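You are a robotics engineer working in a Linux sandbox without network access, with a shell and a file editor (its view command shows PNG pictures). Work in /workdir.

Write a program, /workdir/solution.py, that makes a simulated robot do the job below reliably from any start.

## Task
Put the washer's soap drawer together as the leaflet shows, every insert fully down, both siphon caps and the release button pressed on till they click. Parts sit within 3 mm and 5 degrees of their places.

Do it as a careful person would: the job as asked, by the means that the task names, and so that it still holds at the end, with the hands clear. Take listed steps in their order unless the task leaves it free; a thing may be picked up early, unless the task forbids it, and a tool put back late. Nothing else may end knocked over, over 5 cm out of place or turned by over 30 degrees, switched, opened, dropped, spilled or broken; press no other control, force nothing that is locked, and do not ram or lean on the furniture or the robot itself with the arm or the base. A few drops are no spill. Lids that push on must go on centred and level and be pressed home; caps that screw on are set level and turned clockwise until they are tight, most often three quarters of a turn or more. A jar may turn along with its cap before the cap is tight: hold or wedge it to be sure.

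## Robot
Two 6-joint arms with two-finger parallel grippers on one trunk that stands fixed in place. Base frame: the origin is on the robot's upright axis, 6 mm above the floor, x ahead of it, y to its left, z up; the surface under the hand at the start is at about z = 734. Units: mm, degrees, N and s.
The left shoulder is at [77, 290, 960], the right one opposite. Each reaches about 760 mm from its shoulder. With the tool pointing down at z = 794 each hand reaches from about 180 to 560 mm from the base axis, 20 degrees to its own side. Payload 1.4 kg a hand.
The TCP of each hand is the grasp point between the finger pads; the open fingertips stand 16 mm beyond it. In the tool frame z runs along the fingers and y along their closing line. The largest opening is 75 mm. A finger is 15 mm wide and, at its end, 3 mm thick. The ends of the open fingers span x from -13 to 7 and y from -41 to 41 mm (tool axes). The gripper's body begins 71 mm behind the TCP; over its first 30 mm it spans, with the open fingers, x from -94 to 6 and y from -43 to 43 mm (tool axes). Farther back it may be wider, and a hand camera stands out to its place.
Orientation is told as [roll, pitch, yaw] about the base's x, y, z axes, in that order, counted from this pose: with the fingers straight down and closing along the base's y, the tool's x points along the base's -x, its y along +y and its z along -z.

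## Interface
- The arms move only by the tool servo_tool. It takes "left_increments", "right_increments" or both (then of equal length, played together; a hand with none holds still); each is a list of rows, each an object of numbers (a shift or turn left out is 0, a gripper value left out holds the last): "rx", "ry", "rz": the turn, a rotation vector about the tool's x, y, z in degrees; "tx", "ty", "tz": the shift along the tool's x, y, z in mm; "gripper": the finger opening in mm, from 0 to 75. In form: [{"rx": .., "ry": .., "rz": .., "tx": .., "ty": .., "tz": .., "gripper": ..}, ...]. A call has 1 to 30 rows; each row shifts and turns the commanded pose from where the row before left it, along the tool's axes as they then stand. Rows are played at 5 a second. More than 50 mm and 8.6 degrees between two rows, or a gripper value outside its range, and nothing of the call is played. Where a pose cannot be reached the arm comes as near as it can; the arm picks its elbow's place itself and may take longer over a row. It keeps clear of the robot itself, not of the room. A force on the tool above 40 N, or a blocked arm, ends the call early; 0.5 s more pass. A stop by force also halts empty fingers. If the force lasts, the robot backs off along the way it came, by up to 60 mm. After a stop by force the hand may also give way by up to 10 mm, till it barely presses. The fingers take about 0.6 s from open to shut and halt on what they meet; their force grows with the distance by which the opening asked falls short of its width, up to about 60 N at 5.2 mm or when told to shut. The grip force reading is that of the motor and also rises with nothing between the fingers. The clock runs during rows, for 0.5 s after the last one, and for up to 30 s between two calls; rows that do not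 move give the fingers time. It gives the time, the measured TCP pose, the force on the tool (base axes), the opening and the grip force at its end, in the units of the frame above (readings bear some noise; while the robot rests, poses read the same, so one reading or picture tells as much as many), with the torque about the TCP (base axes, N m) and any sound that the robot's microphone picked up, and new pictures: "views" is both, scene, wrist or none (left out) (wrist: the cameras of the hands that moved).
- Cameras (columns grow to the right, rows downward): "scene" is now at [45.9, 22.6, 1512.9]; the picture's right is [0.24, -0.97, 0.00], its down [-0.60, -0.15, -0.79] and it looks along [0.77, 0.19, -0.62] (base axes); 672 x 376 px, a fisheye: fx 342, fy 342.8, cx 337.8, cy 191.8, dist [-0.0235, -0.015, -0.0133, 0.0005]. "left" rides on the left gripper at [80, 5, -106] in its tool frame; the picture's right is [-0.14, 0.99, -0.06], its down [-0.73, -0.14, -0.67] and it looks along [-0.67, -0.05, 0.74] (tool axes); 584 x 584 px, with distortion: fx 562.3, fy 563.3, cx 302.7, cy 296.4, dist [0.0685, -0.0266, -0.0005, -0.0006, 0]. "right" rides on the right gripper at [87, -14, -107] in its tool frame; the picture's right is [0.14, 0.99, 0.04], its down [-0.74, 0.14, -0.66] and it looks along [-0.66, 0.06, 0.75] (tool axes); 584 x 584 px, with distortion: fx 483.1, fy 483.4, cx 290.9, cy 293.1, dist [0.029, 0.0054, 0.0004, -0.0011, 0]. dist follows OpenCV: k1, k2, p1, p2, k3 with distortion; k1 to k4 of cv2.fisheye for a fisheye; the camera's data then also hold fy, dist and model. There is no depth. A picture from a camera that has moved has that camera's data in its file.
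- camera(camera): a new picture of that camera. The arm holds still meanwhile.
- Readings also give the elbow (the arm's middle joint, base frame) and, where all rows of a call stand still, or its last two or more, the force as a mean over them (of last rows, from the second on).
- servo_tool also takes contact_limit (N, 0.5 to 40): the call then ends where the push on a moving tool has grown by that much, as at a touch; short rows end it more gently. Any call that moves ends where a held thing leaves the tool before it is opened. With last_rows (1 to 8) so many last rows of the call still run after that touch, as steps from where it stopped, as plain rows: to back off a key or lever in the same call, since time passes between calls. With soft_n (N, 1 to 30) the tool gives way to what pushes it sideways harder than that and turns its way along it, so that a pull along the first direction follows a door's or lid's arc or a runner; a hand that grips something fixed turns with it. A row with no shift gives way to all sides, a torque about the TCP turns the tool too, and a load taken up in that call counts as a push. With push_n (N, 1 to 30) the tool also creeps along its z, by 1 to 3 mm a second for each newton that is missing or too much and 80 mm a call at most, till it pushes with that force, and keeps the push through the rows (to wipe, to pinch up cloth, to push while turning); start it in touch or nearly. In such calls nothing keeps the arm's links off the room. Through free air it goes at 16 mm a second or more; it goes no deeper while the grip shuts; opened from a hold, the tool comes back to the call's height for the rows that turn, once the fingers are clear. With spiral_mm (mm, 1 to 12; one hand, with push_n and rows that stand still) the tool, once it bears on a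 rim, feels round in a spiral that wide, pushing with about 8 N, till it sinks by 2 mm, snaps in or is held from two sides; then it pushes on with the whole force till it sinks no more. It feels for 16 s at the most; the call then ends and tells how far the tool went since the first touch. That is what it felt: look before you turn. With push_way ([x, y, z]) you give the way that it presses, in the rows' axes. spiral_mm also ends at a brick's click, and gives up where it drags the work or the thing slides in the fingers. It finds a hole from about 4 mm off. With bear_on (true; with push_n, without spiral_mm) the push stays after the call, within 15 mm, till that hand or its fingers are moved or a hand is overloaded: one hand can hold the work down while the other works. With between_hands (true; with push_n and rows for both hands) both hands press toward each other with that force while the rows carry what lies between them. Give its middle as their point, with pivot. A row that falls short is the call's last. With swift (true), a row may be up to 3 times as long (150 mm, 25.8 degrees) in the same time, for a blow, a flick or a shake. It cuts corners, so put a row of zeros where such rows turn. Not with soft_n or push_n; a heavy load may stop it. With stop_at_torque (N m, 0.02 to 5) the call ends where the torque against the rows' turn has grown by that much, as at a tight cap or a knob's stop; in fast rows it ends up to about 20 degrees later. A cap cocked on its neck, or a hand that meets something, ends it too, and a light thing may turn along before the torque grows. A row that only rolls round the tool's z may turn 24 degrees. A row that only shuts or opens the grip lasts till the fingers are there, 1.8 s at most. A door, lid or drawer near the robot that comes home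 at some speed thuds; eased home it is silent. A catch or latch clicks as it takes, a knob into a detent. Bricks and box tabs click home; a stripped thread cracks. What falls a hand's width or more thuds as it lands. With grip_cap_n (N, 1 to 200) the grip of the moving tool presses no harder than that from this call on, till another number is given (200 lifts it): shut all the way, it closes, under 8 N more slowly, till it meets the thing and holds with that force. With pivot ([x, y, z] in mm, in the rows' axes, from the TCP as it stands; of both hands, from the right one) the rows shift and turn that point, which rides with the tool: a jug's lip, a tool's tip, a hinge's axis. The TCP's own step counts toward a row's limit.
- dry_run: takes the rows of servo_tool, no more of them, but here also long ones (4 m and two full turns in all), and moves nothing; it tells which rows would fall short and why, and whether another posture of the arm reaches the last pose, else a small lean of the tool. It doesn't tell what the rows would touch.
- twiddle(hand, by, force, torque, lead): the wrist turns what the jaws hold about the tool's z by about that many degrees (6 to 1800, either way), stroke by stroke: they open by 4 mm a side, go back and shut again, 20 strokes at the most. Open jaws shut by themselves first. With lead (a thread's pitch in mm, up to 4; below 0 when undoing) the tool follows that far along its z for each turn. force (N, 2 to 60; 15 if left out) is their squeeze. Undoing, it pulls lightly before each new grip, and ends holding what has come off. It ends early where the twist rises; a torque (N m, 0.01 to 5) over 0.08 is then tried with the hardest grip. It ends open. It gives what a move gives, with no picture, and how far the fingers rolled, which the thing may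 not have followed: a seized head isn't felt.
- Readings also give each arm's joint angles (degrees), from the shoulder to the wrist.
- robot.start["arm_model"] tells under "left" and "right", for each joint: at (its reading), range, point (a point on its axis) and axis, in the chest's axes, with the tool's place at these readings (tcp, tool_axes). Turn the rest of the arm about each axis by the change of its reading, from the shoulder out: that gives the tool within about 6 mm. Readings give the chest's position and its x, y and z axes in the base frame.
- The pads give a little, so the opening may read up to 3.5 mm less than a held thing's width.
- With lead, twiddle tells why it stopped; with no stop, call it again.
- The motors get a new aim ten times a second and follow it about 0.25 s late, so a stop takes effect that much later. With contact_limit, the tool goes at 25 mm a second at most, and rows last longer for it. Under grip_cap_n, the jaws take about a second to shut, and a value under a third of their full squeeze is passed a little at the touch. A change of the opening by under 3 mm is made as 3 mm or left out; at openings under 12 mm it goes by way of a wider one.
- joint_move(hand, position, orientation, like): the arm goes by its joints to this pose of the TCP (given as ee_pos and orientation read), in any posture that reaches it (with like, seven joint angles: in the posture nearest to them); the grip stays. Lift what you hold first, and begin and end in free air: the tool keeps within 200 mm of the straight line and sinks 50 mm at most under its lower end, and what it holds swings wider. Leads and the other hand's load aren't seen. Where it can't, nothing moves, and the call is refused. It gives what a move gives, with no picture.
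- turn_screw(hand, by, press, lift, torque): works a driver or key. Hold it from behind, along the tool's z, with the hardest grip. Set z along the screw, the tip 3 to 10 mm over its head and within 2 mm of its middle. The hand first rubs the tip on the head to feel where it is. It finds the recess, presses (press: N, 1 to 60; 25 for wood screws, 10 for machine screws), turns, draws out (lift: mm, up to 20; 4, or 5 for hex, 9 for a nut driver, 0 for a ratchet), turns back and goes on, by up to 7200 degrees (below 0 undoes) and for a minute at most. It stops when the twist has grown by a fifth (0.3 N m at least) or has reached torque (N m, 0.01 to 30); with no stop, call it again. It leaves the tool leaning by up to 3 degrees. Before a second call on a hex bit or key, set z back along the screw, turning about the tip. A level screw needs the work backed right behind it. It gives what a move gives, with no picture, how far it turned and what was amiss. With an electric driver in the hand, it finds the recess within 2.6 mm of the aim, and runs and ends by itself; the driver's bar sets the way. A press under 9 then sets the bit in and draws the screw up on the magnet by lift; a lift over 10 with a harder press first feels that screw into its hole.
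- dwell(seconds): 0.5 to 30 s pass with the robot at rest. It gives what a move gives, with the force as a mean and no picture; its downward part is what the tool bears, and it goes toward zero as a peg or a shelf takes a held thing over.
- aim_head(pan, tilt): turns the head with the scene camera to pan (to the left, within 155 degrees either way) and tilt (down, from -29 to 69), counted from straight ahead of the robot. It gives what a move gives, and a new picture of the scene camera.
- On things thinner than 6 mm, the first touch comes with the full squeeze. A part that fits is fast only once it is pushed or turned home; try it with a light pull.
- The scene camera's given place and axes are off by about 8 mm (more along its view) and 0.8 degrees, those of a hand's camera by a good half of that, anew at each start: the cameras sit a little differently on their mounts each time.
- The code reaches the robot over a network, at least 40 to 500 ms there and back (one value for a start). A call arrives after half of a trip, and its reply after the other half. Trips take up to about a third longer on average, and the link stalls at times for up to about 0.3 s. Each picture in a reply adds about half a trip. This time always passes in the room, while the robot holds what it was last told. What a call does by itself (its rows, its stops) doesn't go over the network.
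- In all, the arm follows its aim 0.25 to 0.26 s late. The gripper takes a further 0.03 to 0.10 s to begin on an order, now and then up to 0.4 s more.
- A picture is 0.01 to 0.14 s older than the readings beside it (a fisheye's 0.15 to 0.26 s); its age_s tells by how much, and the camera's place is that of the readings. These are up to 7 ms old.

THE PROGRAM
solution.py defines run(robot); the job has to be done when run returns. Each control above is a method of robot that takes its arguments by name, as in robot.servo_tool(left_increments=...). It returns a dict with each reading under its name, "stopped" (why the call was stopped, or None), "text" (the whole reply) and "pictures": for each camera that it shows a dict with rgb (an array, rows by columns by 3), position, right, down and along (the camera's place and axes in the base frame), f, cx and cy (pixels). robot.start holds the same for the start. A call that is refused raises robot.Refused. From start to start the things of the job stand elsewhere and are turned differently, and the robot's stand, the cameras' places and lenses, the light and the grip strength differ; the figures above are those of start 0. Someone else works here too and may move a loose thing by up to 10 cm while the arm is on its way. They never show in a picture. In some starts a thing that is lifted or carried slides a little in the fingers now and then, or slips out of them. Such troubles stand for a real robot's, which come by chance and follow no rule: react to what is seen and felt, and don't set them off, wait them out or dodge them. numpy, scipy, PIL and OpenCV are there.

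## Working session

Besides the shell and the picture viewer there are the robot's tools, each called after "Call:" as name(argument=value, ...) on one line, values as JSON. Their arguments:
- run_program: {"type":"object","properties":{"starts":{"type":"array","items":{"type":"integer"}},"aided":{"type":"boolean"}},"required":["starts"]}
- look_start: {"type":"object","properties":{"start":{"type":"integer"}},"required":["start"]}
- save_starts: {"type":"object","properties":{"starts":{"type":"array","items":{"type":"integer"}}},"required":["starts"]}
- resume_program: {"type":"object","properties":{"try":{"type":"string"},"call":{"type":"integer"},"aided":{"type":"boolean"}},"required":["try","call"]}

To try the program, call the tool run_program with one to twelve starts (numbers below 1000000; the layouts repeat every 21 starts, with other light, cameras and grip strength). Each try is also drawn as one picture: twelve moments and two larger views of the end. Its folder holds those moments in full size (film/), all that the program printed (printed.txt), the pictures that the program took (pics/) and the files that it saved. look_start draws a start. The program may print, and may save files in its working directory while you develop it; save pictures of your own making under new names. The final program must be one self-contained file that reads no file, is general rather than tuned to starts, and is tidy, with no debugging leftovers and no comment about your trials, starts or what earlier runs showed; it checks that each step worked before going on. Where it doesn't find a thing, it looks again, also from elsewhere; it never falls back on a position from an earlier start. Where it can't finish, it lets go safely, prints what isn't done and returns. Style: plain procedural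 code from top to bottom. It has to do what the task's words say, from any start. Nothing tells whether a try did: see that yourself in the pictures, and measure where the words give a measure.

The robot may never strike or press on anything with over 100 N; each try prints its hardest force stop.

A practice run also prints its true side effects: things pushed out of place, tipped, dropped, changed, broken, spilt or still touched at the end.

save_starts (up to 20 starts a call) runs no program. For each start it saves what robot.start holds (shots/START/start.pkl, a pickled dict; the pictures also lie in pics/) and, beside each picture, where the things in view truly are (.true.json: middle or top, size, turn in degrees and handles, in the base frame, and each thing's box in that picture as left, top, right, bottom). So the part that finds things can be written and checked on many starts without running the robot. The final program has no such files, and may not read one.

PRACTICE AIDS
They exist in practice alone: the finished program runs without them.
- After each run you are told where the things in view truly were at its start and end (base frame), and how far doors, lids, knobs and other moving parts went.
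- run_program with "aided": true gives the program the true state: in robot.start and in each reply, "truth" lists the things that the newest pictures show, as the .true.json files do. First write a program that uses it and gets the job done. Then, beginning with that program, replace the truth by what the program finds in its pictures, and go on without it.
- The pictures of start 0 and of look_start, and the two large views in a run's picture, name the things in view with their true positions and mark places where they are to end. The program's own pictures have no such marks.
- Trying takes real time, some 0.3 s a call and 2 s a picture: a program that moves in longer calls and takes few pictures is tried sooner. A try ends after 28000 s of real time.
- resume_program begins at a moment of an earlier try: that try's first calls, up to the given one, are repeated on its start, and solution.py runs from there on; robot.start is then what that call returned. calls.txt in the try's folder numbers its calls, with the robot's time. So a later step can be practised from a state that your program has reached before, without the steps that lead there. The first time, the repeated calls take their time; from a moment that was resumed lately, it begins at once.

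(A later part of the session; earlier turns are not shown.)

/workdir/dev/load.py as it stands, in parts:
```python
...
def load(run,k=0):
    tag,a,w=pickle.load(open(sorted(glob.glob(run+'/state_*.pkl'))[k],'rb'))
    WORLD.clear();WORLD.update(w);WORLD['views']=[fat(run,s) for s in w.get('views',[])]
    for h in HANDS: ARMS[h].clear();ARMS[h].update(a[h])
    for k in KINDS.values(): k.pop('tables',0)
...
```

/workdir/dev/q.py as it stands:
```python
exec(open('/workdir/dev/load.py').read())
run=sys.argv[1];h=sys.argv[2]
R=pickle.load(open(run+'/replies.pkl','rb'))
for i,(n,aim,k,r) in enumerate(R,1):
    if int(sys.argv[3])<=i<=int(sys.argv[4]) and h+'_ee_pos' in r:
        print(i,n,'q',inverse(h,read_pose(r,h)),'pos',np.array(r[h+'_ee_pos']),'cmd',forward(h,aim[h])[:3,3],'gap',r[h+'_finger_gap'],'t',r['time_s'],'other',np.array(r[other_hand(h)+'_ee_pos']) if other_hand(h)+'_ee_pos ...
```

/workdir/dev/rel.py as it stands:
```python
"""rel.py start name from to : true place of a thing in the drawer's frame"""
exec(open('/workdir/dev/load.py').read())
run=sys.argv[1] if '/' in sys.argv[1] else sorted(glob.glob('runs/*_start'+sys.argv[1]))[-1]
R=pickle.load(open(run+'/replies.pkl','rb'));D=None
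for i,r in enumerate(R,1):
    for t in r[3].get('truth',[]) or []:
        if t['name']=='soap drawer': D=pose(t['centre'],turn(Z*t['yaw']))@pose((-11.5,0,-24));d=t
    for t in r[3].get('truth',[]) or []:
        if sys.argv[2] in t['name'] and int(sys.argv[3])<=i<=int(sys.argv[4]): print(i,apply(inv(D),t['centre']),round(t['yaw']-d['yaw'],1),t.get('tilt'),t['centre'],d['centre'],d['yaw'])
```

```bash
cd /workdir && cat > dev/drift2.py <<'EOF'
import pickle,numpy as np
np.set_printoptions(precision=1,suppress=True,linewidth=200)
runs,D=pickle.load(open('/tmp/drift.pkl','rb'))
s=(np.abs(D[:,9:12])<0.8).all(1)
print(s.sum())
s&=(np.abs(D[:,17])>0.65)|(np.abs(D[:,16])>0.6)
for d in D[s]: print(runs[int(d[0])][5:],'LR'[int(d[1])],int(d[2]),'q',d[3:8].round(),'cmd',d[10:14],'mov',d[16:20],'prev',d[22:26])
EOF
python dev/drift2.py | cut -c1-150
```

```text
3760
019_start4 L 43 q [  1.  76.  41.  42. -49.] cmd [-0.2 -0.1  3.6  1.4] mov [ 0.3 -0.8  1.3 -0. ] prev [-0.2 -0.1  3.1  1.3]
019_start6 R 185 q [19. 51. 74. 52. -0.] cmd [-0.1 -0.1 -0.1  0.1] mov [-0.8  0.2  0.   0.3] prev [ 7.5  3.6 -0.  -4.3]
019_start7 R 250 q [ 47.  59.  46.  52. -20.] cmd [-0.2 -0.4  0.7 -1. ] mov [ 0.1 -1.5  1.2 -0.5] prev [ 1.4 -1.1  0.9 -0.7]
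019_start8 R 103 q [14. 58. 65. 51.  6.] cmd [-0.3  0.1 -0.2  0. ] mov [-0.6  0.   0.2  0.3] prev [ 5.5  2.9  1.6 -4.9]
022_start1 R 401 q [14. 59. 59. 63.  4.] cmd [-0.  -0.5  0.1 -0.1] mov [-0.1 -0.8  0.6  0.8] prev [ 5.5  1.8 -0.7 -3.4]
022_start11 R 136 q [-6. 66. 52. 50.  2.] cmd [-0.1 -0.3  0.1  0. ] mov [-0.  -1.4  0.6  0. ] prev [ 2.   0.2 -0.5 -0.1]
022_start13 R 182 q [16. 52. 64. 59.  3.] cmd [-0.1 -0.4 -1.1  0. ] mov [ 0.  -0.8 -0.2 -0.1] prev [-0.1 -0.4  0.6  0.5]
022_start2 L 221 q [-42.  52.  57.  43.  23.] cmd [ 0.3  0.6 -1.2  0.8] mov [ 0.   0.9 -0.8  0.2] prev [ 1.4  0.1 -0.7  0.5]
022_start3 L 115 q [-31.  56.  66.  52.  -4.] cmd [-0.1 -0.2 -0.   0. ] mov [-0.6 -0.1  0.5  0.3] prev [ 7.5  3.2 -2.9 -2.3]
023_start16 L 964 q [-30.  37.  79.  49.   9.] cmd [-0.1  0.6 -2.   0.2] mov [-0.1  0.7 -1.4  0.1] prev [ 0.4 -0.  -0.4  0.2]
023_start17 L 363 q [-19.  43.  83.  52. -68.] cmd [-0.6  0.3  0.6  2.8] mov [-0.1 -1.   1.5  0.3] prev [-0.6  0.9 -0.4  1.9]
023_start17 L 370 q [-19.  43.  81.  54. -65.] cmd [-0.6  0.3 -0.3  0.5] mov [-0.1 -0.9  0.7 -0.1] prev [-0.7  0.8 -0.2  1.8]
023_start17 L 380 q [-43.  58.  67.  81.   0.] cmd [-0.5  0.4 -0.4  0.5] mov [ 0.2 -1.6  0.4 -0. ] prev [ 1.7  1.3 -1.9  0.6]
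023_start17 L 382 q [-43.  58.  66.  82.   0.] cmd [-0.5  0.4 -0.4  0.5] mov [-0.1 -1.   0.2  0. ] prev [-0.6  1.9 -0.9  0.5]
023_start17 L 394 q [-19.  44.  77.  29.  10.] cmd [-0.5  0.7  1.  -0.3] mov [ 0.1 -1.2  2.  -0.7] prev [-2.7  3.3 -2.7  1.7]
023_start17 L 398 q [-19.  45.  81.  23.  10.] cmd [-0.5  0.7 -2.1  1.9] mov [-0.  -0.9  0.1  0.1] prev [-0.3  0.7 -0.4  0.6]
023_start17 L 400 q [-19.  45.  79.  25.  10.] cmd [-0.5  0.7 -0.8  0.7] mov [-0.  -0.8  0.2 -0. ] prev [-0.4  1.  -0.7  1.7]
023_start17 L 760 q [-24.  60.  63.  32.  -0.] cmd [ 0.6 -0.  -3.2  1.3] mov [-0.4  1.  -0.8  0.1] prev [ 0.7 -0.2 -2.6  1.1]
023_start17 L 762 q [-24.  60.  64.  31.   1.] cmd [ 0.6 -0.  -1.2  0.5] mov [-0.1  0.7 -0.6  0. ] prev [ 0.7 -0.4 -3.1  1. ]
023_start19 R 293 q [34. 54. 61. 56. -6.] cmd [-0.1 -0.2 -0.1  0. ] mov [ 0.1 -0.7  0.7 -0. ] prev [ 0.1 -0.2 -0.1  0. ]
023_start19 R 295 q [34. 54. 61. 56. -6.] cmd [-0.1 -0.2 -0.1  0. ] mov [ 0.1 -0.9  0.5  0. ] prev [ 0.   0.1 -0.5  0. ]
024_start210 R 400 q [21. 41. 88. 51. -7.] cmd [ 0.1 -0.3 -0.1  0.1] mov [-1.  -0.5  0.1  0.3] prev [ 8.7  3.7  0.1 -3.6]
024_start214 L 571 q [-4. 49. 62. 67.  2.] cmd [ 0.1 -0.6  0.  -2.5] mov [-0.1  0.7 -0.3 -0.5] prev [ 0.1 -0.7 -0.5 -2.1]
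024_start214 R 393 q [  2.  40. 107.  23.  37.] cmd [-0.2 -0.5  0.1 -0. ] mov [-0.9 -0.6  0.2  1.3] prev [  6.9   3.8   1.5 -25.1]
024_start214 R 417 q [  2.  42. 105.  24.  39.] cmd [-0.2 -0.5  0.1 -0. ] mov [-0.4 -1.1 -0.1  4.3] prev [  7.7   3.    1.4 -21.4]
024_start214 R 447 q [  1.  44. 104.  26.  36.] cmd [-0.3 -0.4  0.  -0. ] mov [-0.7 -0.6  1.   3. ] prev [  5.6   3.3   0.5 -17.1]
024_start214 R 483 q [  2.  43. 105.  25.  32.] cmd [-0.3 -0.4 -0.1 -0. ] mov [-1.4 -0.2  0.2  1.3] prev [  7.8   3.5   1.  -18.2]
024_start214 R 484 q [  2.  42. 105.  25.  37.] cmd [-0.3 -0.4 -0.1 -0. ] mov [-0.8 -0.4  0.1  4.4] prev [ 1.1 -0.2 -0.2 -1.3]
024_start218 R 38 q [ 9. 73. 46. 22. 13.] cmd [-0.2 -0.1 -0.7  1.4] mov [-0.1 -0.9 -0.1  0.7] prev [ 2.3 -0.1 -0.1  0. ]
024_start218 R 107 q [14. 56. 60. 58.  6.] cmd [-0.2 -0.2 -0.7 -0.8] mov [ 0.  -0.7 -0.  -0.3] prev [-0.2 -0.2 -0.6 -0.8]
024_start218 R 231 q [ 0. 51. 76. 49.  2.] cmd [-0.2 -0.1 -0.1  0. ] mov [-0.7  0.   0.2  0.3] prev [ 6.   3.9 -0.6 -4.4]
024_start218 R 299 q [-22.  66.  49.  36.   6.] cmd [-0.2 -0.  -0.1  0. ] mov [-0.  -0.8  0.2  0. ] prev [-0.2  0.1  1.1 -0.5]
024_start218 R 301 q [-22.  66.  48.  36.   6.] cmd [-0.2 -0.  -0.1  0. ] mov [ 0.  -1.   0.4 -0. ] prev [-0.1  0.8 -0.3  0. ]
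024_start218 R 442 q [-8. 42. 88. 46.  3.] cmd [-0.4  0.2 -0.3  0.1] mov [-0.7 -0.2  0.4  0.7] prev [ 6.2  3.7 -0.4 -5.7]
024_start222 L 111 q [-36.  52.  71.  34.  11.] cmd [-0.2  0.1 -0.3  0. ] mov [-0.6  0.  -0.2  0.2] prev [5.9 4.1 4.4 0.2]
024_start222 R 259 q [27. 55. 59. 65.  4.] cmd [-0.2  0.2 -0.2 -0. ] mov [ 0.1 -0.7  0.7 -0. ] prev [-0.1  0.3 -0.3  0.1]
024_start222 R 395 q [15. 38. 93. 53. -7.] cmd [-0.3  0.1 -0.  -0. ] mov [-0.9 -0.1 -0.3  0.3] prev [ 7.2  5.4 -1.6 -2.6]
024_start222 R 426 q [16. 39. 91. 55. -8.] cmd [-0.3  0.1 -0.1 -0. ] mov [-0.8 -0.7  0.3  0.2] prev [ 9.2  4.4 -1.8 -2.8]
024_start224 R 270 q [29. 56. 57. 54. 21.] cmd [ 0.  -0.2 -0.  -0. ] mov [-0.  -0.8  0.9 -0. ] prev [ 0.3 -0.1 -0.1  0. ]
024_start225 L 92 q [-30.  57.  58.  42.   9.] cmd [-0.1 -0.4 -0.4 -1.1] mov [-0.   0.7 -0.5 -0.7] prev [-2.   0.7 -0.7  1. ]
026_start226 L 115 q [-32.  72.  27.  70.   2.] cmd [-0.2  0.1 -2.3 -0.8] mov [-0.4 -1.5 -1.  -0.3] prev [-0.6  0.5 -1.5 -0.8]
026_start226 L 116 q [-32.  72.  26.  71.   2.] cmd [-0.2  0.1  0.9  0. ] mov [-0.2 -1.2  1.3  0. ] prev [ 0.2  1.6 -1.2 -0.6]
026_start226 L 124 q [-32.  72.  30.  69.   1.] cmd [-0.2  0.1 -0.2  0. ] mov [ 0.  -1.3  0.6 -0.2] prev [ 7.   3.8 -2.7  2.1]
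026_start226 R 219 q [29. 61. 52. 67. -1.] cmd [-0.1 -0.3  0.1  0. ] mov [ 0.  -0.9  0.8 -0.3] prev [ 7.9  2.2 -2.3  2.9]
026_start227 R 102 q [ 34.  60.  55.  43. -13.] cmd [-0.1 -0.2 -0.   0.1] mov [ 0.  -0.7  0.5 -0. ] prev [-0.2 -0.1 -0.   0.2]
026_start228 L 91 q [-28.  74.  21.  73.   1.] cmd [-0.3  0.3 -1.1  0.9] mov [ 0.4 -3.6  0.6  0.4] prev [ 1.   0.3 -0.3 -0.6]
026_start228 L 92 q [-28.  74.  22.  74.   1.] cmd [-0.3  0.3  1.7  0.7] mov [0.2 0.7 0.8 0. ] prev [-0.7  4.  -1.7  0.5]
026_start228 L 100 q [-28.  73.  28.  70.   0.] cmd [-0.3  0.3 -0.1 -0. ] mov [-0.8  0.1  0.  -0.1] prev [ 6.4  3.4 -1.8  2.3]
026_start230 R 125 q [ 34.  44.  77.  30. -17.] cmd [-0.5 -0.2  3.3 -0.9] mov [-1.7 -0.1  4.  -0.8] prev [-1.5 -1.3  1.1 -0.1]
026_start235 L 37 q [  2.  70.  50.  38. -47.] cmd [-0.  -0.2  1.1 -0.9] mov [ 0.2 -0.9  1.8 -0.2] prev [ 2.1 -0.2  0.3  0.2]
026_start235 L 296 q [-32.  58.  60.  43.  12.] cmd [ 0.  -0.6  0.2  0. ] mov [ 0.1 -0.7  0.4  0. ] prev [ 1.6 -0.2  1.5 -0.1]
027_start239 R 37 q [ 9. 73. 43. 26. 13.] cmd [-0.  -0.3  1.   1.3] mov [ 0.1 -1.3  1.2  0.4] prev [ 1.7  0.7 -0.3 -0. ]
027_start239 R 104 q [13. 55. 61. 58.  6.] cmd [-0.  -0.2  0.9 -0.7] mov [-0.   0.7 -0.3 -0.3] prev [-0.  -0.6 -0.3 -0.5]
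027_start239 R 127 q [-33.  57.  62.  56.   4.] cmd [ 0.  -0.4 -0.9 -1.6] mov [-0.1  0.9 -1.1 -1.1] prev [ 1.7 -1.2  0.2  0.3]
027_start239 R 209 q [ 2. 51. 70. 57. -1.] cmd [-0.1 -0.4  0.1  0. ] mov [-0.4 -0.8  1.   0.3] prev [ 7.6  2.8  0.5 -3.6]
027_start239 R 219 q [ 43.  54.  54.  42. -17.] cmd [-0.1 -0.5  0.7 -1.9] mov [ 0.1 -0.9  0.7 -1.3] prev [ 2.1 -1.9  1.2  0.1]
027_start239 R 221 q [ 43.  56.  58.  38. -17.] cmd [-0.1 -0.5  0.8 -1.9] mov [-0.1 -0.7  0.9 -1.1] prev [ 1.2  0.9 -0.9  0.6]
027_start239 R 223 q [ 43.  56.  56.  39. -18.] cmd [-0.1 -0.5  0.8 -1.2] mov [-0.1 -1.4  1.3 -0.5] prev [ 0.  -0.5  0.6 -0.8]
027_start239 R 224 q [ 43.  56.  55.  40. -18.] cmd [-0.1 -0.5  0.9  0. ] mov [ 0.1 -0.8  0.9  0.1] prev [-0.   0.9 -0.5 -0.7]
027_start239 R 225 q [ 43.  56.  53.  41. -18.] cmd [-0.1 -0.5  0.1  0. ] mov [-0.  -2.4  0.9 -0.1] prev [-0.2  0.3 -0.  -0. ]
027_start239 R 227 q [ 43.  56.  51.  42. -18.] cmd [-0.1 -0.5  0.1  0. ] mov [-0.2 -2.3  0.8  0.1] prev [-0.1  2.  -0.9  0.1]
027_start239 R 235 q [ 43.  58.  55.  38. -16.] cmd [-0.2 -0.4  1.2  0. ] mov [-0.2 -1.   1.3 -0.1] prev [ 0.7  2.2 -1.9 -0.7]
027_start239 R 238 q [ 43.  58.  54.  40. -16.] cmd [-0.2 -0.4  1.1  0. ] mov [ 0.1 -1.4  1.6 -0.1] prev [-0.2 -0.4  0.8  0.8]
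027_start239 R 434 q [-7. 41. 85. 51.  1.] cmd [ 0.  -0.3 -0.2  0.1] mov [-0.8  0.5 -0.2  0.1] prev [ 4.7  3.1 -1.5 -0.5]
027_start239 R 514 q [28. 58. 50. 54. -8.] cmd [ 0.  -0.5 -0.   0.1] mov [ 0.2 -1.   1.  -0. ] prev [ 0.4 -0.3 -0.3  0.3]
027_start248 L 55 q [-16.  72.  42.  68.  -2.] cmd [ 0.  -0.4 -1.   1.1] mov [ 0.3 -0.8  0.3  0.4] prev [ 1.9 -1.  -0.4 -0.6]
027_start248 L 162 q [-21.  63.  56.  44. -13.] cmd [-0.1 -0.4 -0.1  0. ] mov [ 0.1 -0.7  0.  -0.1] prev [-0.1  0.  -1.5  0.6]
027_start250 L 111 q [-26.  59.  54.  65.  -5.] cmd [-0.1 -0.1 -1.3  0.9] mov [-0.  -1.  -0.   0.3] prev [-0.1 -0.1 -0.1 -0.5]
027_start250 L 241 q [-30.  49.  60.  54.  11.] cmd [-0.2  0.1 -1.4  0.9] mov [-0.  -0.9 -0.   0.1] prev [-0.2  0.1  0.1  0. ]
027_start250 L 243 q [-30.  49.  58.  55.  11.] cmd [-0.2  0.1 -1.5  0.9] mov [-0.1 -1.  -0.   0.1] prev [-0.2  0.5 -0.3  0.1]
027_start250 L 262 q [-29.  54.  62.  50.   9.] cmd [-0.2  0.1 -0.3 -0. ] mov [-0.  -1.   1.1  0. ] prev [ 0.2  0.3 -0.6  0. ]
027_start250 L 264 q [-29.  54.  61.  50.   9.] cmd [-0.2  0.1 -0.3 -0. ] mov [-0.  -0.7  0.3 -0. ] prev [-0.2  1.1 -1.3  0. ]
027_start250 R 309 q [29. 62. 51. 52. 31.] cmd [-0.  -0.3 -0.3  0. ] mov [ 0.  -0.7  0.4  0.1] prev [ 4.7  2.6  0.4 -1.7]
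027_start251 R 97 q [31. 59. 54. 49. -8.] cmd [-0.2 -0.  -0.8  1. ] mov [-0.  -0.7 -0.1  0.5] prev [-0.2  0.1 -0.2  0.5]
027_start251 R 103 q [31. 61. 53. 50. -9.] cmd [-0.2 -0.  -0.1  0. ] mov [ 0.2 -0.9  0.5  0. ] prev [1.7 0.2 0.8 0.1]
027_start251 R 108 q [31. 61. 41. 61. -9.] cmd [-0.2 -0.  -0.1  0. ] mov [ 0.2 -1.5  0.5 -0. ] prev [-2.9  0.7 -0.1 -0. ]
027_start251 R 111 q [31. 62. 50. 53. -9.] cmd [-0.2 -0.   0.8 -1. ] mov [ 0.3 -0.8  1.  -0.1] prev [ 0.9  1.4 -0.7  0.1]
```

```bash
cd /workdir && python dev/rel.py runs/027_start248 cap 31 46 | cut -c1-90 | uniq -f1 | awk '{k=$2$3$4$5$6; if(!(k in s)){s[k]=1; print}}'; python dev/q.py runs/027_start248 left 32 44 | cut -c1-130; python dev/rel.py runs/024_start210 cap 31 46 | cut -c1-90 | awk '{k=$2$3$4$5$6; if(!(k in s)){s[k]=1; print}}'; python dev/q.py runs/024_start210 left 32 42 | cut -c1-130; sed -n 48,62p runs/027_start248/log.txt;  sed -n 51,64p runs/024_start210/log.txt
```

```text
31 [-180.3   79.     8. ] 169.0 90 [569.0, 108.0, 751.0] [507.0, -90.0, 767.0] -85.0
31 [-175.    25.4    8. ] 186.0 90 [516.0, 98.0, 751.0] [507.0, -90.0, 767.0] -85.0
36 [-180.6   76.     8. ] 258.0 89 [566.0, 108.0, 751.0] [507.0, -90.0, 767.0] -85.0
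36 [-234.9   17.5    8. ] -88.0 89 [503.0, 157.0, 751.0] [507.0, -90.0, 767.0] -85.0
32 servo_tool q [-23.7  54.7  67.6  47.3 -14.3 -57.2] pos [511.3  95.8 788.1] cmd [510.9  99.4 781. ] gap 42.0 t 121.0 other [ 270
34 servo_tool q [-23.4  54.4  66.5  47.7 -14.3 -58.8] pos [518.9  96.3 795.7] cmd [525.5  95.7 813. ] gap 42.0 t 123.2 other [ 270
35 servo_tool q [-23.5  54.5  66.4  47.8 -13.9 -58.5] pos [518.2  97.2 794.5] cmd [516.6  99.6 797.2] gap 42.0 t 124.4 other [ 270
36 servo_tool q [-23.5  56.8  69.4  43.5 -14.2 -58.5] pos [512.9  98.3 764.3] cmd [509.4  98.2 749.2] gap 42.0 t 126.5 other [ 270
37 servo_tool q [-23.5  56.6  69.4  43.5 -14.1 -58.6] pos [513.3  98.4 765.6] cmd [520.6  97.6 766.8] gap 41.8 t 127.7 other [ 270
38 servo_tool q [-23.6  56.6  69.4  43.5 -13.9 -58.6] pos [513.2  97.9 765.8] cmd [522.3  97.2 768.3] gap 41.8 t 128.9 other [ 270
39 servo_tool q [-23.7  56.6  69.4  43.5 -13.9 -58.6] pos [513.1  97.7 765.7] cmd [524.   96.6 768.7] gap 41.8 t 130.0 other [ 270
40 servo_tool q [-23.7  56.6  69.4  41.5 -13.1 -58.5] pos [521.6  96.  766.5] cmd [525.9  96.8 768.8] gap 42.0 t 131.2 other [ 270
41 servo_tool q [-23.8  56.6  69.3  41.5 -13.1 -58.5] pos [521.5  95.5 766.5] cmd [523.4  94.7 768.6] gap 31.9 t 132.3 other [ 270
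42 servo_tool q [-23.7  56.6  69.3  41.5 -13.1 -58.6] pos [521.6  95.7 766.5] cmd [523.4  94.7 768.6] gap 0.0 t 133.9 other [ 270.
43 servo_tool q [-23.8  56.5  69.4  41.5 -13.1 -58.5] pos [521.2  95.6 766.7] cmd [523.4  94.4 768.6] gap 42.2 t 135.0 other [ 270
44 servo_tool q [-23.7  52.   65.9  49.1 -13.  -58.6] pos [522.1  96.3 817.1] cmd [528.3  92.  836.1] gap 42.2 t 137.6 other [ 270
31 [-190.3   53.2    8. ] 209.0 90 [489.0, 191.0, 757.0] [450.0, -14.0, 773.0] -86.0
31 [242.3  89.1   8. ] -75.0 90 [555.0, -238.0, 757.0] [450.0, -14.0, 773.0] -86.0
34 [-135.3   50.4    8. ] -80.0 89 [490.0, 136.0, 757.0] [450.0, -14.0, 773.0] -86.0
34 [240.1  87.3   8. ] 213.0 89 [553.0, -236.0, 757.0] [450.0, -14.0, 773.0] -86.0
32 servo_tool q [-18.9  53.7  69.3  58.1  -0.9 -56. ] pos [488.9 189.  792.9] cmd [485.6 190.  783.1] gap 42.0 t 122.4 other [ 270
34 servo_tool q [-19.1  56.4  71.1  53.8  -0.7 -57. ] pos [488.4 188.6 764.4] cmd [483.2 187.5 750.6] gap 42.0 t 124.8 other [ 270
35 servo_tool q [-19.   56.3  71.1  53.8  -0.9 -57.1] pos [488.8 188.6 764.9] cmd [493.7 183.5 764.7] gap 42.0 t 125.8 other [ 270
36 servo_tool q [-18.9  56.3  71.2  53.8  -1.  -57.2] pos [488.7 188.9 764.9] cmd [494.8 182.  764.9] gap 42.0 t 126.8 other [ 270
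37 servo_tool q [-18.9  56.2  71.2  53.8  -1.  -57.6] pos [488.8 188.9 764.9] cmd [495.9 180.5 764.5] gap 42.0 t 127.7 other [ 270
38 servo_tool q [-18.9  56.3  71.2  53.8  -1.  -57.5] pos [488.8 189.  764.9] cmd [496.  178.8 764.3] gap 42.0 t 128.7 other [ 270
39 servo_tool q [-18.9  56.3  71.2  53.4  -0.8 -57.6] pos [491.  188.8 765. ] cmd [490.1 188.9 766.5] gap 31.9 t 130.1 other [ 270
40 servo_tool q [-19.   56.3  71.2  53.8  -0.8 -57.6] pos [489.4 189.5 765.2] cmd [490.1 188.9 766.5] gap 0.0 t 131.4 other [ 270.
41 servo_tool q [-18.9  56.3  71.1  53.8  -0.8 -57.6] pos [489.5 189.6 765.3] cmd [490.7 189.4 766.8] gap 42.3 t 132.4 other [ 270
42 servo_tool q [-18.9  51.8  67.   62.5  -0.7 -57.6] pos [489.5 190.3 817.6] cmd [496.2 187.7 833.2] gap 42.3 t 134.7 other [ 270
44/15 checkpoint first siphon cap
46/16   registered 0.65 1338 [-0.2 -2.1  1.8  0.  -0.3 -0.1]
46/16    spot cap [495.  160.  740.8] [0] 0.83 0.83
46/16 inspect cap 0.83 [-11.   59.4  -0.3  -0.   -0.   -3.1]
48/17   registered 0.53 665 [ 0.3 -0.6 -2.1  0.4  0.1  0.3]
48/17 inspect cap 0.67 [-0.4  4.  -0.6 -0.  -0.   0.5]
48/17    end -1 0.29 0.9
50/18   registered 0.63 187 [ 0.5  0.1  3.4 -0.  -0.  -0.2]
50/18 inspect cap 0.67 [ 0.3 -3.9  0.7  0.   0.  -0.2]
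50/18    end 1 0.56 0.3
50/18    end -1 0.3 1.22
50/18   plan cost 21.6
50/18 PLAN first siphon cap cap left False False 36.0 [5, -20] [495.4 148.4 748.9] [ 340.  -154.   736.8]
52/19   registered 0.57 221 [ 3.5  1.2 -0.3 -0.3 -0.3 -0.1]
52/19 take cap 0.73 72 [0.2 0.4 0.  0.  0.  0.8]
42/15 checkpoint first siphon cap
44/16   registered 0.55 405 [ 0.3  0.9 -0.2  0.1 -0.   0.1]
44/16    spot cap [490.  130.  749.2] [0] 0.73 0.73
44/16    end -1 0.37 0.94
44/16 inspect cap 0.73 [  20.2  -51.2    0.2   36.  -176.4    0. ]
44/16    end -1 0.37 0.94
46/17   registered 0.61 896 [-1.1 -2.2  1.1  0.2  0.1 -0.2]
46/17 inspect cap 0.71 [-0.1  0.   0.2 -0.  -0.   0.3]
46/17    end -1 0.38 0.94
46/17    end -1 0.67 1.03
46/17   plan cost 14.84
46/17 PLAN first siphon cap cap left False False 34.0 [-19, -20] [491.9 117.8 757.2] [ 337.  -162.1  745.2]
48/18   registered 0.66 495 [-0.3 -1.4 -0.6 -0.1  0.1 -0. ]
48/18 take cap 0.64 98 [-0.  -0.5  0.1  0.1  0.   0.9]
```

```bash
cd /workdir && cat src/g_find.py; cat dev/ed.py
```

```text
# ---------------------------------------------------------------------------
# Finding the parts: roughly by their colours, exactly by their edges
# ---------------------------------------------------------------------------
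# Middle and spread of log(red / green) and log(blue / green), with the drawer counted as grey.
COLOURS = [("blue", -0.6, 0.43, 0.28, 0.14), ("warm", 0.68, -0.95, 0.13, 0.3), ("warm", 0.22, -1.3, 0.13, 0.3),
           ("green", -0.48, -0.68, 0.2, 0.15), ("grey", 0.03, -0.04, 0.07, 0.08),
           ("ground", -0.22, -0.14, 0.07, 0.09), ("ground", 0.28, -0.39, 0.1, 0.12)]


def tints(rgb):
    levels = np.log(rgb + np.float32(3))
    return levels[..., ::2] - levels[..., 1:2]


def learn_casts(views):
    """Each camera's colour cast, from the white drawer."""
    points = apply(WORLD["drawer"], shift_grid(45, 8) * (2, 1, 0) + 40 * Z)
    for camera in {view["camera"] for view in views}:
        pixels = [pick_pixels(view["rgb"], project(view, points[in_sight(view, points)]))
                  for view in views if view["camera"] == camera]
        WORLD["casts"][camera] = np.median(tints(np.vstack(pixels)), 0)


def has_colour(view, colour):
    if "colours" not in view:
        a, b = np.moveaxis(tints(view["rgb"]) - WORLD["casts"][view["camera"]], -1, 0)
        view["colours"] = np.argmin([((a - a0) / sa) ** 2 + ((b - b0) / sb) ** 2 + 2 * float(np.log(sa * sb))
                                     for _, a0, b0, sa, sb in COLOURS], 0).astype(np.uint8)
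    return np.array([entry[0] == colour for entry in COLOURS])[view["colours"]]


def covered(view, shape, place):
    """The pixels that a shape covers, with a margin."""
    mask, points = np.zeros(view["range"].shape, np.uint8), apply(place, shape["points"])
    points = points[apply(inv(view["pose"]), points)[:, 2] > 20]
    if len(points):
        cv2.fillConvexPoly(mask, cv2.convexHull(project(view, points).astype(np.int32)), 1)
    return cv2.dilate(mask, np.ones((3, 3), np.uint8), iterations=1 if view["fisheye"] else 4) > 0


def beyond_table(view):
    """The pixels that show the room round the table."""
    top = cv2.erode(has_colour(view, "ground").astype(np.uint8), np.ones((5, 5), np.uint8))
    patches = [patch for patch in cv2.findContours(top, cv2.RETR_EXTERNAL, cv2.CHAIN_APPROX_SIMPLE)[0]
               if cv2.contourArea(patch) > 0.01 * top.size]
    return cv2.fillConvexPoly(top * 0, cv2.convexHull(np.vstack(patches)), 1) == 0 if patches else top < 0


def votes(view, part, place=None):
    """For each pixel 1 if it may show the part, -1 if it does not, and 0 if something known is in the way.
    With the part's rough pose, only what stands before it is in the way."""
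    kind = KINDS[part["kind"]]
    matching, unknown = has_colour(view, kind["colour"]), view["range"] < FAR
    if place is None:
        unknown |= covered(view, LEAFLET, WORLD["leaflet"]) | beyond_table(view)
    known = [(DRAWER, WORLD["drawer"], "grey")] + [(KINDS[other["kind"]]["shape"], other["pose"], KINDS[other["kind"]]["colour"])
                                                   for other in others_than(part)]
    for shape, where, colour in known:
        before = place is None or blocked(shape, apply(inv(where), view["pose"][:3, 3]),
                                          apply(inv(where) @ place, kind["shape"]["filling"])).any()
        unknown |= covered(view, shape, where) & np.where(matching, colour == kind["colour"], before)
    return cv2.GaussianBlur(np.where(unknown, 0, np.where(matching, 1, -1)).astype(np.float32), (0, 0), 1)


def singled_out(view, part, ballot):
    """A view with the votes for a part, and with only the edges next to that part's colour."""
    near = cv2.dilate(has_colour(view, KINDS[part["kind"]]["colour"]).astype(np.uint8), np.ones((9, 9), np.uint8))
    weight = (0.05 + 0.95 * cv2.GaussianBlur(near.astype(np.float32), (0, 0), 1))[..., None]
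    return dict(view, gx=view["gx"] * weight, gy=view["gy"] * weight, ballot=ballot, blur=None)


def likely_spots(part, views, ballots, count=3):
    """Points above the ground that have the part's colour in all views, the best first."""
    shape = KINDS[part["kind"]]["shape"]
    grid = np.stack(np.meshgrid(np.arange(170, 800, 5.0), np.arange(-600, 600, 5.0), [0.0], indexing="ij"), -1)[:, :, 0]
    grid[..., 2] = ground_height(grid)
    layers = [sum(pick_pixels(ballot, project(view, grid + height * Z)) for view, ballot in zip(views, ballots))
              for height in np.arange(5, shape["size"][2], 15)]
    merit, spots = ndimage.gaussian_filter(np.square(np.maximum(layers, 0)).sum(0), norm(shape["size"]) / 25), []
    for _ in range(count):
        if merit.max() > 0.01:
            spots.append(grid.reshape(-1, 3)[merit.argmax()])
            merit[norm(grid - spots[-1], axis=-1) < 0.4 * norm(shape["size"]) + 10] = 0
    return spots


def magnification(view, point):
    return view["focal"][0] / norm(view["pose"][:3, 3] - point)


def best_shift(shape, place, shifts, views, reluctance=0.0):
    """The best agreement of edges and colour over these shifts of a pose, and the pose that has it."""
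    filling, scores = apply(place, shape["filling"][:30]) + shifts[:, None], -reluctance * norm(shifts, axis=1)
    for view in views:
        blur = 2.5 * max(magnification(view, place[:3, 3]), 1.3)
        blur = view["blur"] if abs((view["blur"] or 0) - blur) < 1.5 else int(blur + 0.5)
        scores += (score_shifts(view, shape, place, shifts, blur, 70)
                   + 0.4 * pick_pixels(view["ballot"], project(view, filling)).mean(1))
    return scores.max(), shifted(place, shifts[scores.argmax()])


def colour_share(part, place, views, screens):
    """How much of a part at this pose has the part's colour, where it is in sight."""
    kind, hits = KINDS[part["kind"]], []
    points = apply(place, kind["shape"]["filling"])
    for view in views:
        hits += list(pick_pixels(has_colour(view, kind["colour"]), project(view, points[in_sight(view, points, screens)])))
    return np.sum(hits) / (len(hits) + 1)


def fit_part(part, views, place, belief, reaches=(7, 5, 3, 2, 1.5), expected=None, pivot=None):
    """An edge fit of a part, with a merit that also counts its colour; less so where it is expected, as sheen pales it."""
    screens = screens_for(part)
    fit = fit_edges(views, KINDS[part["kind"]]["shape"], place, belief, reaches, screens, expected, pivot)
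    fit["merit"] = fit["score"] * np.interp(colour_share(part, fit["pose"], views, screens), (0, 0.85),
                                            (0 if expected is None else 0.7, 1))
    return fit


def leaning_guess(shape, place, views):
    """Tip a pose about, step by step, while that improves it."""
    shifts = np.vstack([shift_grid(5, 2.5) + height * Z for height in (-5, -2.5, 0, 2.5, 5)])
    score = -np.inf
    for angle in (10, 10, 10, 5, 5, 2.5):
        for axis in (X, -X, Y, -Y, Z, -Z):
            guess = best_shift(shape, nudged(place, np.r_[0, 0, 0, angle * axis], apply(place, shape["middle"])), shifts, views)
            score, place = max((score, place), guess, key=lambda choice: choice[0])
    return place


def fit_on_ground(part, views, place, belief):
    """A fit of a part whose merit is less if it lies in the ground or hovers over it."""
    fit = fit_part(part, views, place, belief)
    points = apply(inv(WORLD["board"]) @ fit["pose"], KINDS[part["kind"]]["shape"]["points"])
    fit["merit"] *= np.interp(box_distance(GROUND["boxes"], points).min(), (-6, -3, 5, 15), (0.75, 1, 1, 0.85))
    return fit


def pose_near(part, spot, views):
    """The best fit of a part that lies about this spot in any way."""
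    kind = KINDS[part["kind"]]
    shape, size = kind["shape"], norm(kind["shape"]["size"])
    shifts, firsts, seconds = shift_grid(8 + size / 6, 1.5 + size / 60), [], []
    for rest in kind["rests"]:
        span = 360 // len(kind["alike"]) if abs(rest[2, 2]) > 0.9 else 360
        guesses = [best_shift(shape, resting(shape, spot, turn(Z * yaw) @ rest), shifts, views)
                   for yaw in np.arange(0, span, 15 if size < 50 else 7.5 if rest is UPRIGHT else 12)]
        guesses.sort(key=lambda guess: -guess[0])
        firsts.append(guesses[0][1])
        seconds += [guess for _, guess in guesses if norm(turn_vector(guess @ inv(firsts[-1]))) > 25][:1]
    fits = [fit_on_ground(part, views, guess, trust([5, 5, 1, 0.3, 0.3, 8])) for guess in firsts + seconds]
    best = max(fits, key=lambda fit: fit["merit"])
    for guess in firsts if best["merit"] < 0.55 else ():
        fit = fit_on_ground(part, views, leaning_guess(shape, guess, views), trust([4] * 6))
        best = fit if fit["merit"] > best["merit"] + 0.06 else best
    return best


def right_way_round(part, place, views, evidence=0.0):
    """A part's pose with its dark mark on the side where the views show it, and how sure that is."""
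    if "mark" not in KINDS[part["kind"]]:
        return place, np.inf
    mark, around, inward, shade, turn_over = KINDS[part["kind"]]["mark"]
    for sign, side in ((1, place), (-1, place @ turn_over)):
        for view in views:
            sight = apply(side, np.mean(mark, 0)) - view["pose"][:3, 3]
            facing = unit(sight) @ side[:3, :3] @ inward
            if facing * 9 * view["focal"][0] / norm(sight) > 5 and in_sight(view, apply(side, mark), screens_for(part)).all():
                exact = fit_part(part, [view], side, trust([2, 2, 2, 0.1, 0.1, 0.1]), (3, 2))["pose"]
                dark, light = (np.median(pick_pixels(view["rgb"], project(view, apply(exact, points))).mean(-1))
                               for points in (mark, around))
                log("   end", sign, facing, dark / (light + 1))
                evidence += sign * facing * np.clip((shade - dark / (light + 1)) / (0.6 - 0.6 * shade), -1.2, 2)
    return place if evidence >= 0 else place @ turn_over, abs(evidence)


def locate(part, views):
    """Search these views for a part. Gives the best fit, or None."""
    ballots, best = [votes(view, part) for view in views], None
    for spot in likely_spots(part, views, ballots):
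        near = spot + shift_grid(20, 10) + 15 * Z
        sharpness = [in_sight(view, near, screens_for(part)).mean() ** 2 * magnification(view, spot) for view in views]
        some = [index for index in np.argsort(sharpness)[::-1][:3] if sharpness[index] > 0.05]
        if some:
            fit = pose_near(part, spot, [singled_out(views[index], part, ballots[index]) for index in some])
            log("   spot", part["kind"], spot, np.array(some), fit["merit"], fit["score"])
            best = fit if best is None or fit["merit"] > best["merit"] else best
            if best["merit"] > 0.4:
                break
    if best is None or best["merit"] < 0.2:
        return None
    best["pose"], best["sureness"] = right_way_round(part, best["pose"], views)
    return best


def track(part, views, place, belief, shifts, turns=((0, 0, 0),), pivot=None):
    """Fit a part that is near this pose, by about one of the shifts and turns."""
    shape, views = KINDS[part["kind"]]["shape"], [singled_out(view, part, votes(view, part, place)) for view in views]
    pivot = apply(place, shape["middle"]) if pivot is None else pivot
    guesses = [best_shift(shape, nudged(place, np.r_[0, 0, 0, angles], pivot), shifts, views, 0.005) for angles in turns]
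    guesses.sort(key=lambda guess: -guess[0])
    fits = [fit_part(part, views, guess, belief, expected=place, pivot=pivot) for _, guess in guesses[:2] + [(0, place)]]
    fit = max(fits, key=lambda choice: choice["merit"] - 0.005 * norm(difference(choice["pose"], place, pivot)[:3]))
    keep("track", part["kind"], views, fit, place, belief, shifts, turns, pivot, WORLD["parts"], WORLD["drawer"])
    return fit


def track_lying(part, views, height_doubt):
    """Fit a part that lies about where it was seen last. The flatter the view, the more a miss is put down to height."""
    tilted = np.abs(part["pose"][2, :3]).max() < 0.995 and abs(part["pose"][2, 2]) > 0.1
    plane = turn_onto(Z, (views[-1]["pose"] - part["pose"])[:3, 3] * (1, 1, 6))
    belief = trust([4, 4, height_doubt] + [3 if tilted else 0.2] * 2 + [5])
    belief[:3, :3] = plane @ belief[:3, :3] @ plane.T
    return track(part, views, part["pose"], belief, shift_grid(12, 1.2, *plane.T[:2]), np.outer((-6, 0, 6), Z))


def mend(view, place, found):
    """Mend the poses of a hand's view and of its arm, knowing the true place of a thing that the view has at found."""
    arm, tool = ARMS[view["camera"]], model_tool(view["camera"], view["q"])
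    view["pose"] = place @ inv(found) @ view["pose"]
    arm["mend"] = tool[:3, 3], difference(view["pose"] @ inv(arm["mount"]), tool, tool[:3, 3])


def shapes_in_hands():
    return [(KINDS[arm["held"]["kind"]]["shape"], tool_now(hand) @ arm["held"]["in_hand"])
            for hand, arm in ARMS.items() if arm["held"]]


def registered(view):
    """A hand's view, its pose mended by what it shows of the drawer and the board."""
    pivot = at_height(view, view["centre"] * (1, 0.6), WORLD["board"][2, 3])[0]
    fit = fit_edges([view], STATION, WORLD["board"], trust([2] * 3 + [0.3] * 3), (7, 5, 3, 2, 1.5),
                    shapes_besides() + shapes_in_hands(), pivot=pivot)
    log("  registered", fit["score"], fit["count"], difference(fit["pose"], WORLD["board"], pivot))
    if fit["score"] > 0.5 and fit["count"] > 100:
        mend(view, WORLD["board"], fit["pose"])
    return view


def best_look(robot, target, azimuths, distance, elevation, screens):
    """Look at a point with the hand that can do it best."""
    choices = {hand: view_joints(hand, target, azimuths, distance, elevation, 80, screens=screens) for hand in HANDS}
    hand = min(HANDS, key=lambda hand: choices[hand][1] + norm(tool_now(hand)[:3, 3] - target) / 600)
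    travel(robot, hand, choices[hand][0], WIDE_OPEN)
    return registered(hand_view(robot, hand))


def inspect(robot, part):
    """Look closely at a part whose pose is known roughly. Tells whether it is there."""
    shape, views = KINDS[part["kind"]]["shape"], []
    azimuths, elevation = range(0, 360, 15), 58
    if part["pose"][2, 2] > 0.9 and shape["size"][0] < 0.2 * shape["size"][1]:
        azimuths, elevation = azimuth_of(part["pose"][:3, 0]) + np.array([-30, 0, 30, 150, 180, 210]), 50
    for _ in range(3):
        if part["sureness"] < 1 and abs(part["pose"][2, 2]) < 0.5:
            azimuths, elevation = azimuth_of(part["pose"][:3, 2]) + np.array([0, 180]) + (0, 25, -25)[len(views)], 45
        views.append(best_look(robot, apply(part["pose"], shape["middle"]), azimuths, 170 + norm(shape["size"]) / 2,
                               elevation, screens_for(part)))
        fit = track_lying(part, views, 0.7)
        if fit["merit"] < 0.5:
            fit = max([fit, locate(part, views) or fit], key=lambda choice: choice["merit"])
        log("inspect", part["kind"], fit["merit"], difference(fit["pose"], part["pose"], fit["pivot"]))
        if fit["merit"] > 0.33:
            part["pose"], part["sureness"] = right_way_round(part, fit["pose"], views, part["sureness"] * ("sureness" not in fit))
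            if part["sureness"] > 0.5 and (fit["merit"] > 0.5 or len(views) > 1):
                return True
        azimuths = azimuth_of(views[-1]["pose"][:3, 2]) + np.array([-70, 70])
    return fit["merit"] > 0.33


def search_for(robot, part):
    """Look for a part where the head sees its colour and where it was last, then all over the board."""
    head, views = overview(robot), []
    spots = likely_spots(part, [head], [votes(head, part)]) + [part[key] for key in ("last",) if key in part]
    stops = [(spot, azimuth, 300, 65) for spot in spots for azimuth in (-40, 40)]
    stops += [(apply(WORLD["board"], (*target, 25)), azimuth + 15, distance + 40, elevation + 10)
              for _, target, azimuth, distance, elevation in TOUR]
    for target, azimuth, distance, elevation in stops:
        views = views[-3:] + [best_look(robot, target + 10 * Z, [azimuth], distance, elevation, screens_for(part))]
        fit = locate(part, [head] + views)
        if fit and fit["merit"] > 0.33:
            part.update(pose=fit["pose"], sureness=fit["sureness"])
            if inspect(robot, part):
                return
            part["pose"] = None
    raise Trouble(f"the {part['kind']} is not to be found")


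def find_parts(robot):
    """Find all parts in the views of the survey, the larger of each colour first."""
    views = WORLD.pop("views")
    learn_casts(views)
    views = [registered(view) if view["camera"] in HANDS else view for view in views]
    for kind in ("grille", "strainer", "gate", "panel", "divider", "cap", "cap", "button"):
        part = {"kind": kind, "pose": None}
        WORLD["parts"].append(part)
        fit = locate(part, views)
        if fit and fit["merit"] > 0.33:
            part.update(pose=fit["pose"], sureness=fit["sureness"])
        else:
            search_for(robot, part)


import re
def sub(f,a,b,n=1):
    p='/workdir/src/'+f;s=open(p).read()
    assert s.count(a)>=1,(f,a)
    assert n!=1 or s.count(a)==1,(f,a,s.count(a))
    open(p,'w').write(s.replace(a,b))
def func(f,name,text):
    p='/workdir/src/'+f;s=open(p).read()
    m=re.search(r'^def '+name+r'\(.*?(?=^\S|\Z)',s,re.S|re.M);assert m,name
    open(p,'w').write(s[:m.start()]+(text.strip('\n')+'\n\n\n' if text.strip() else '')+s[m.end():])
```

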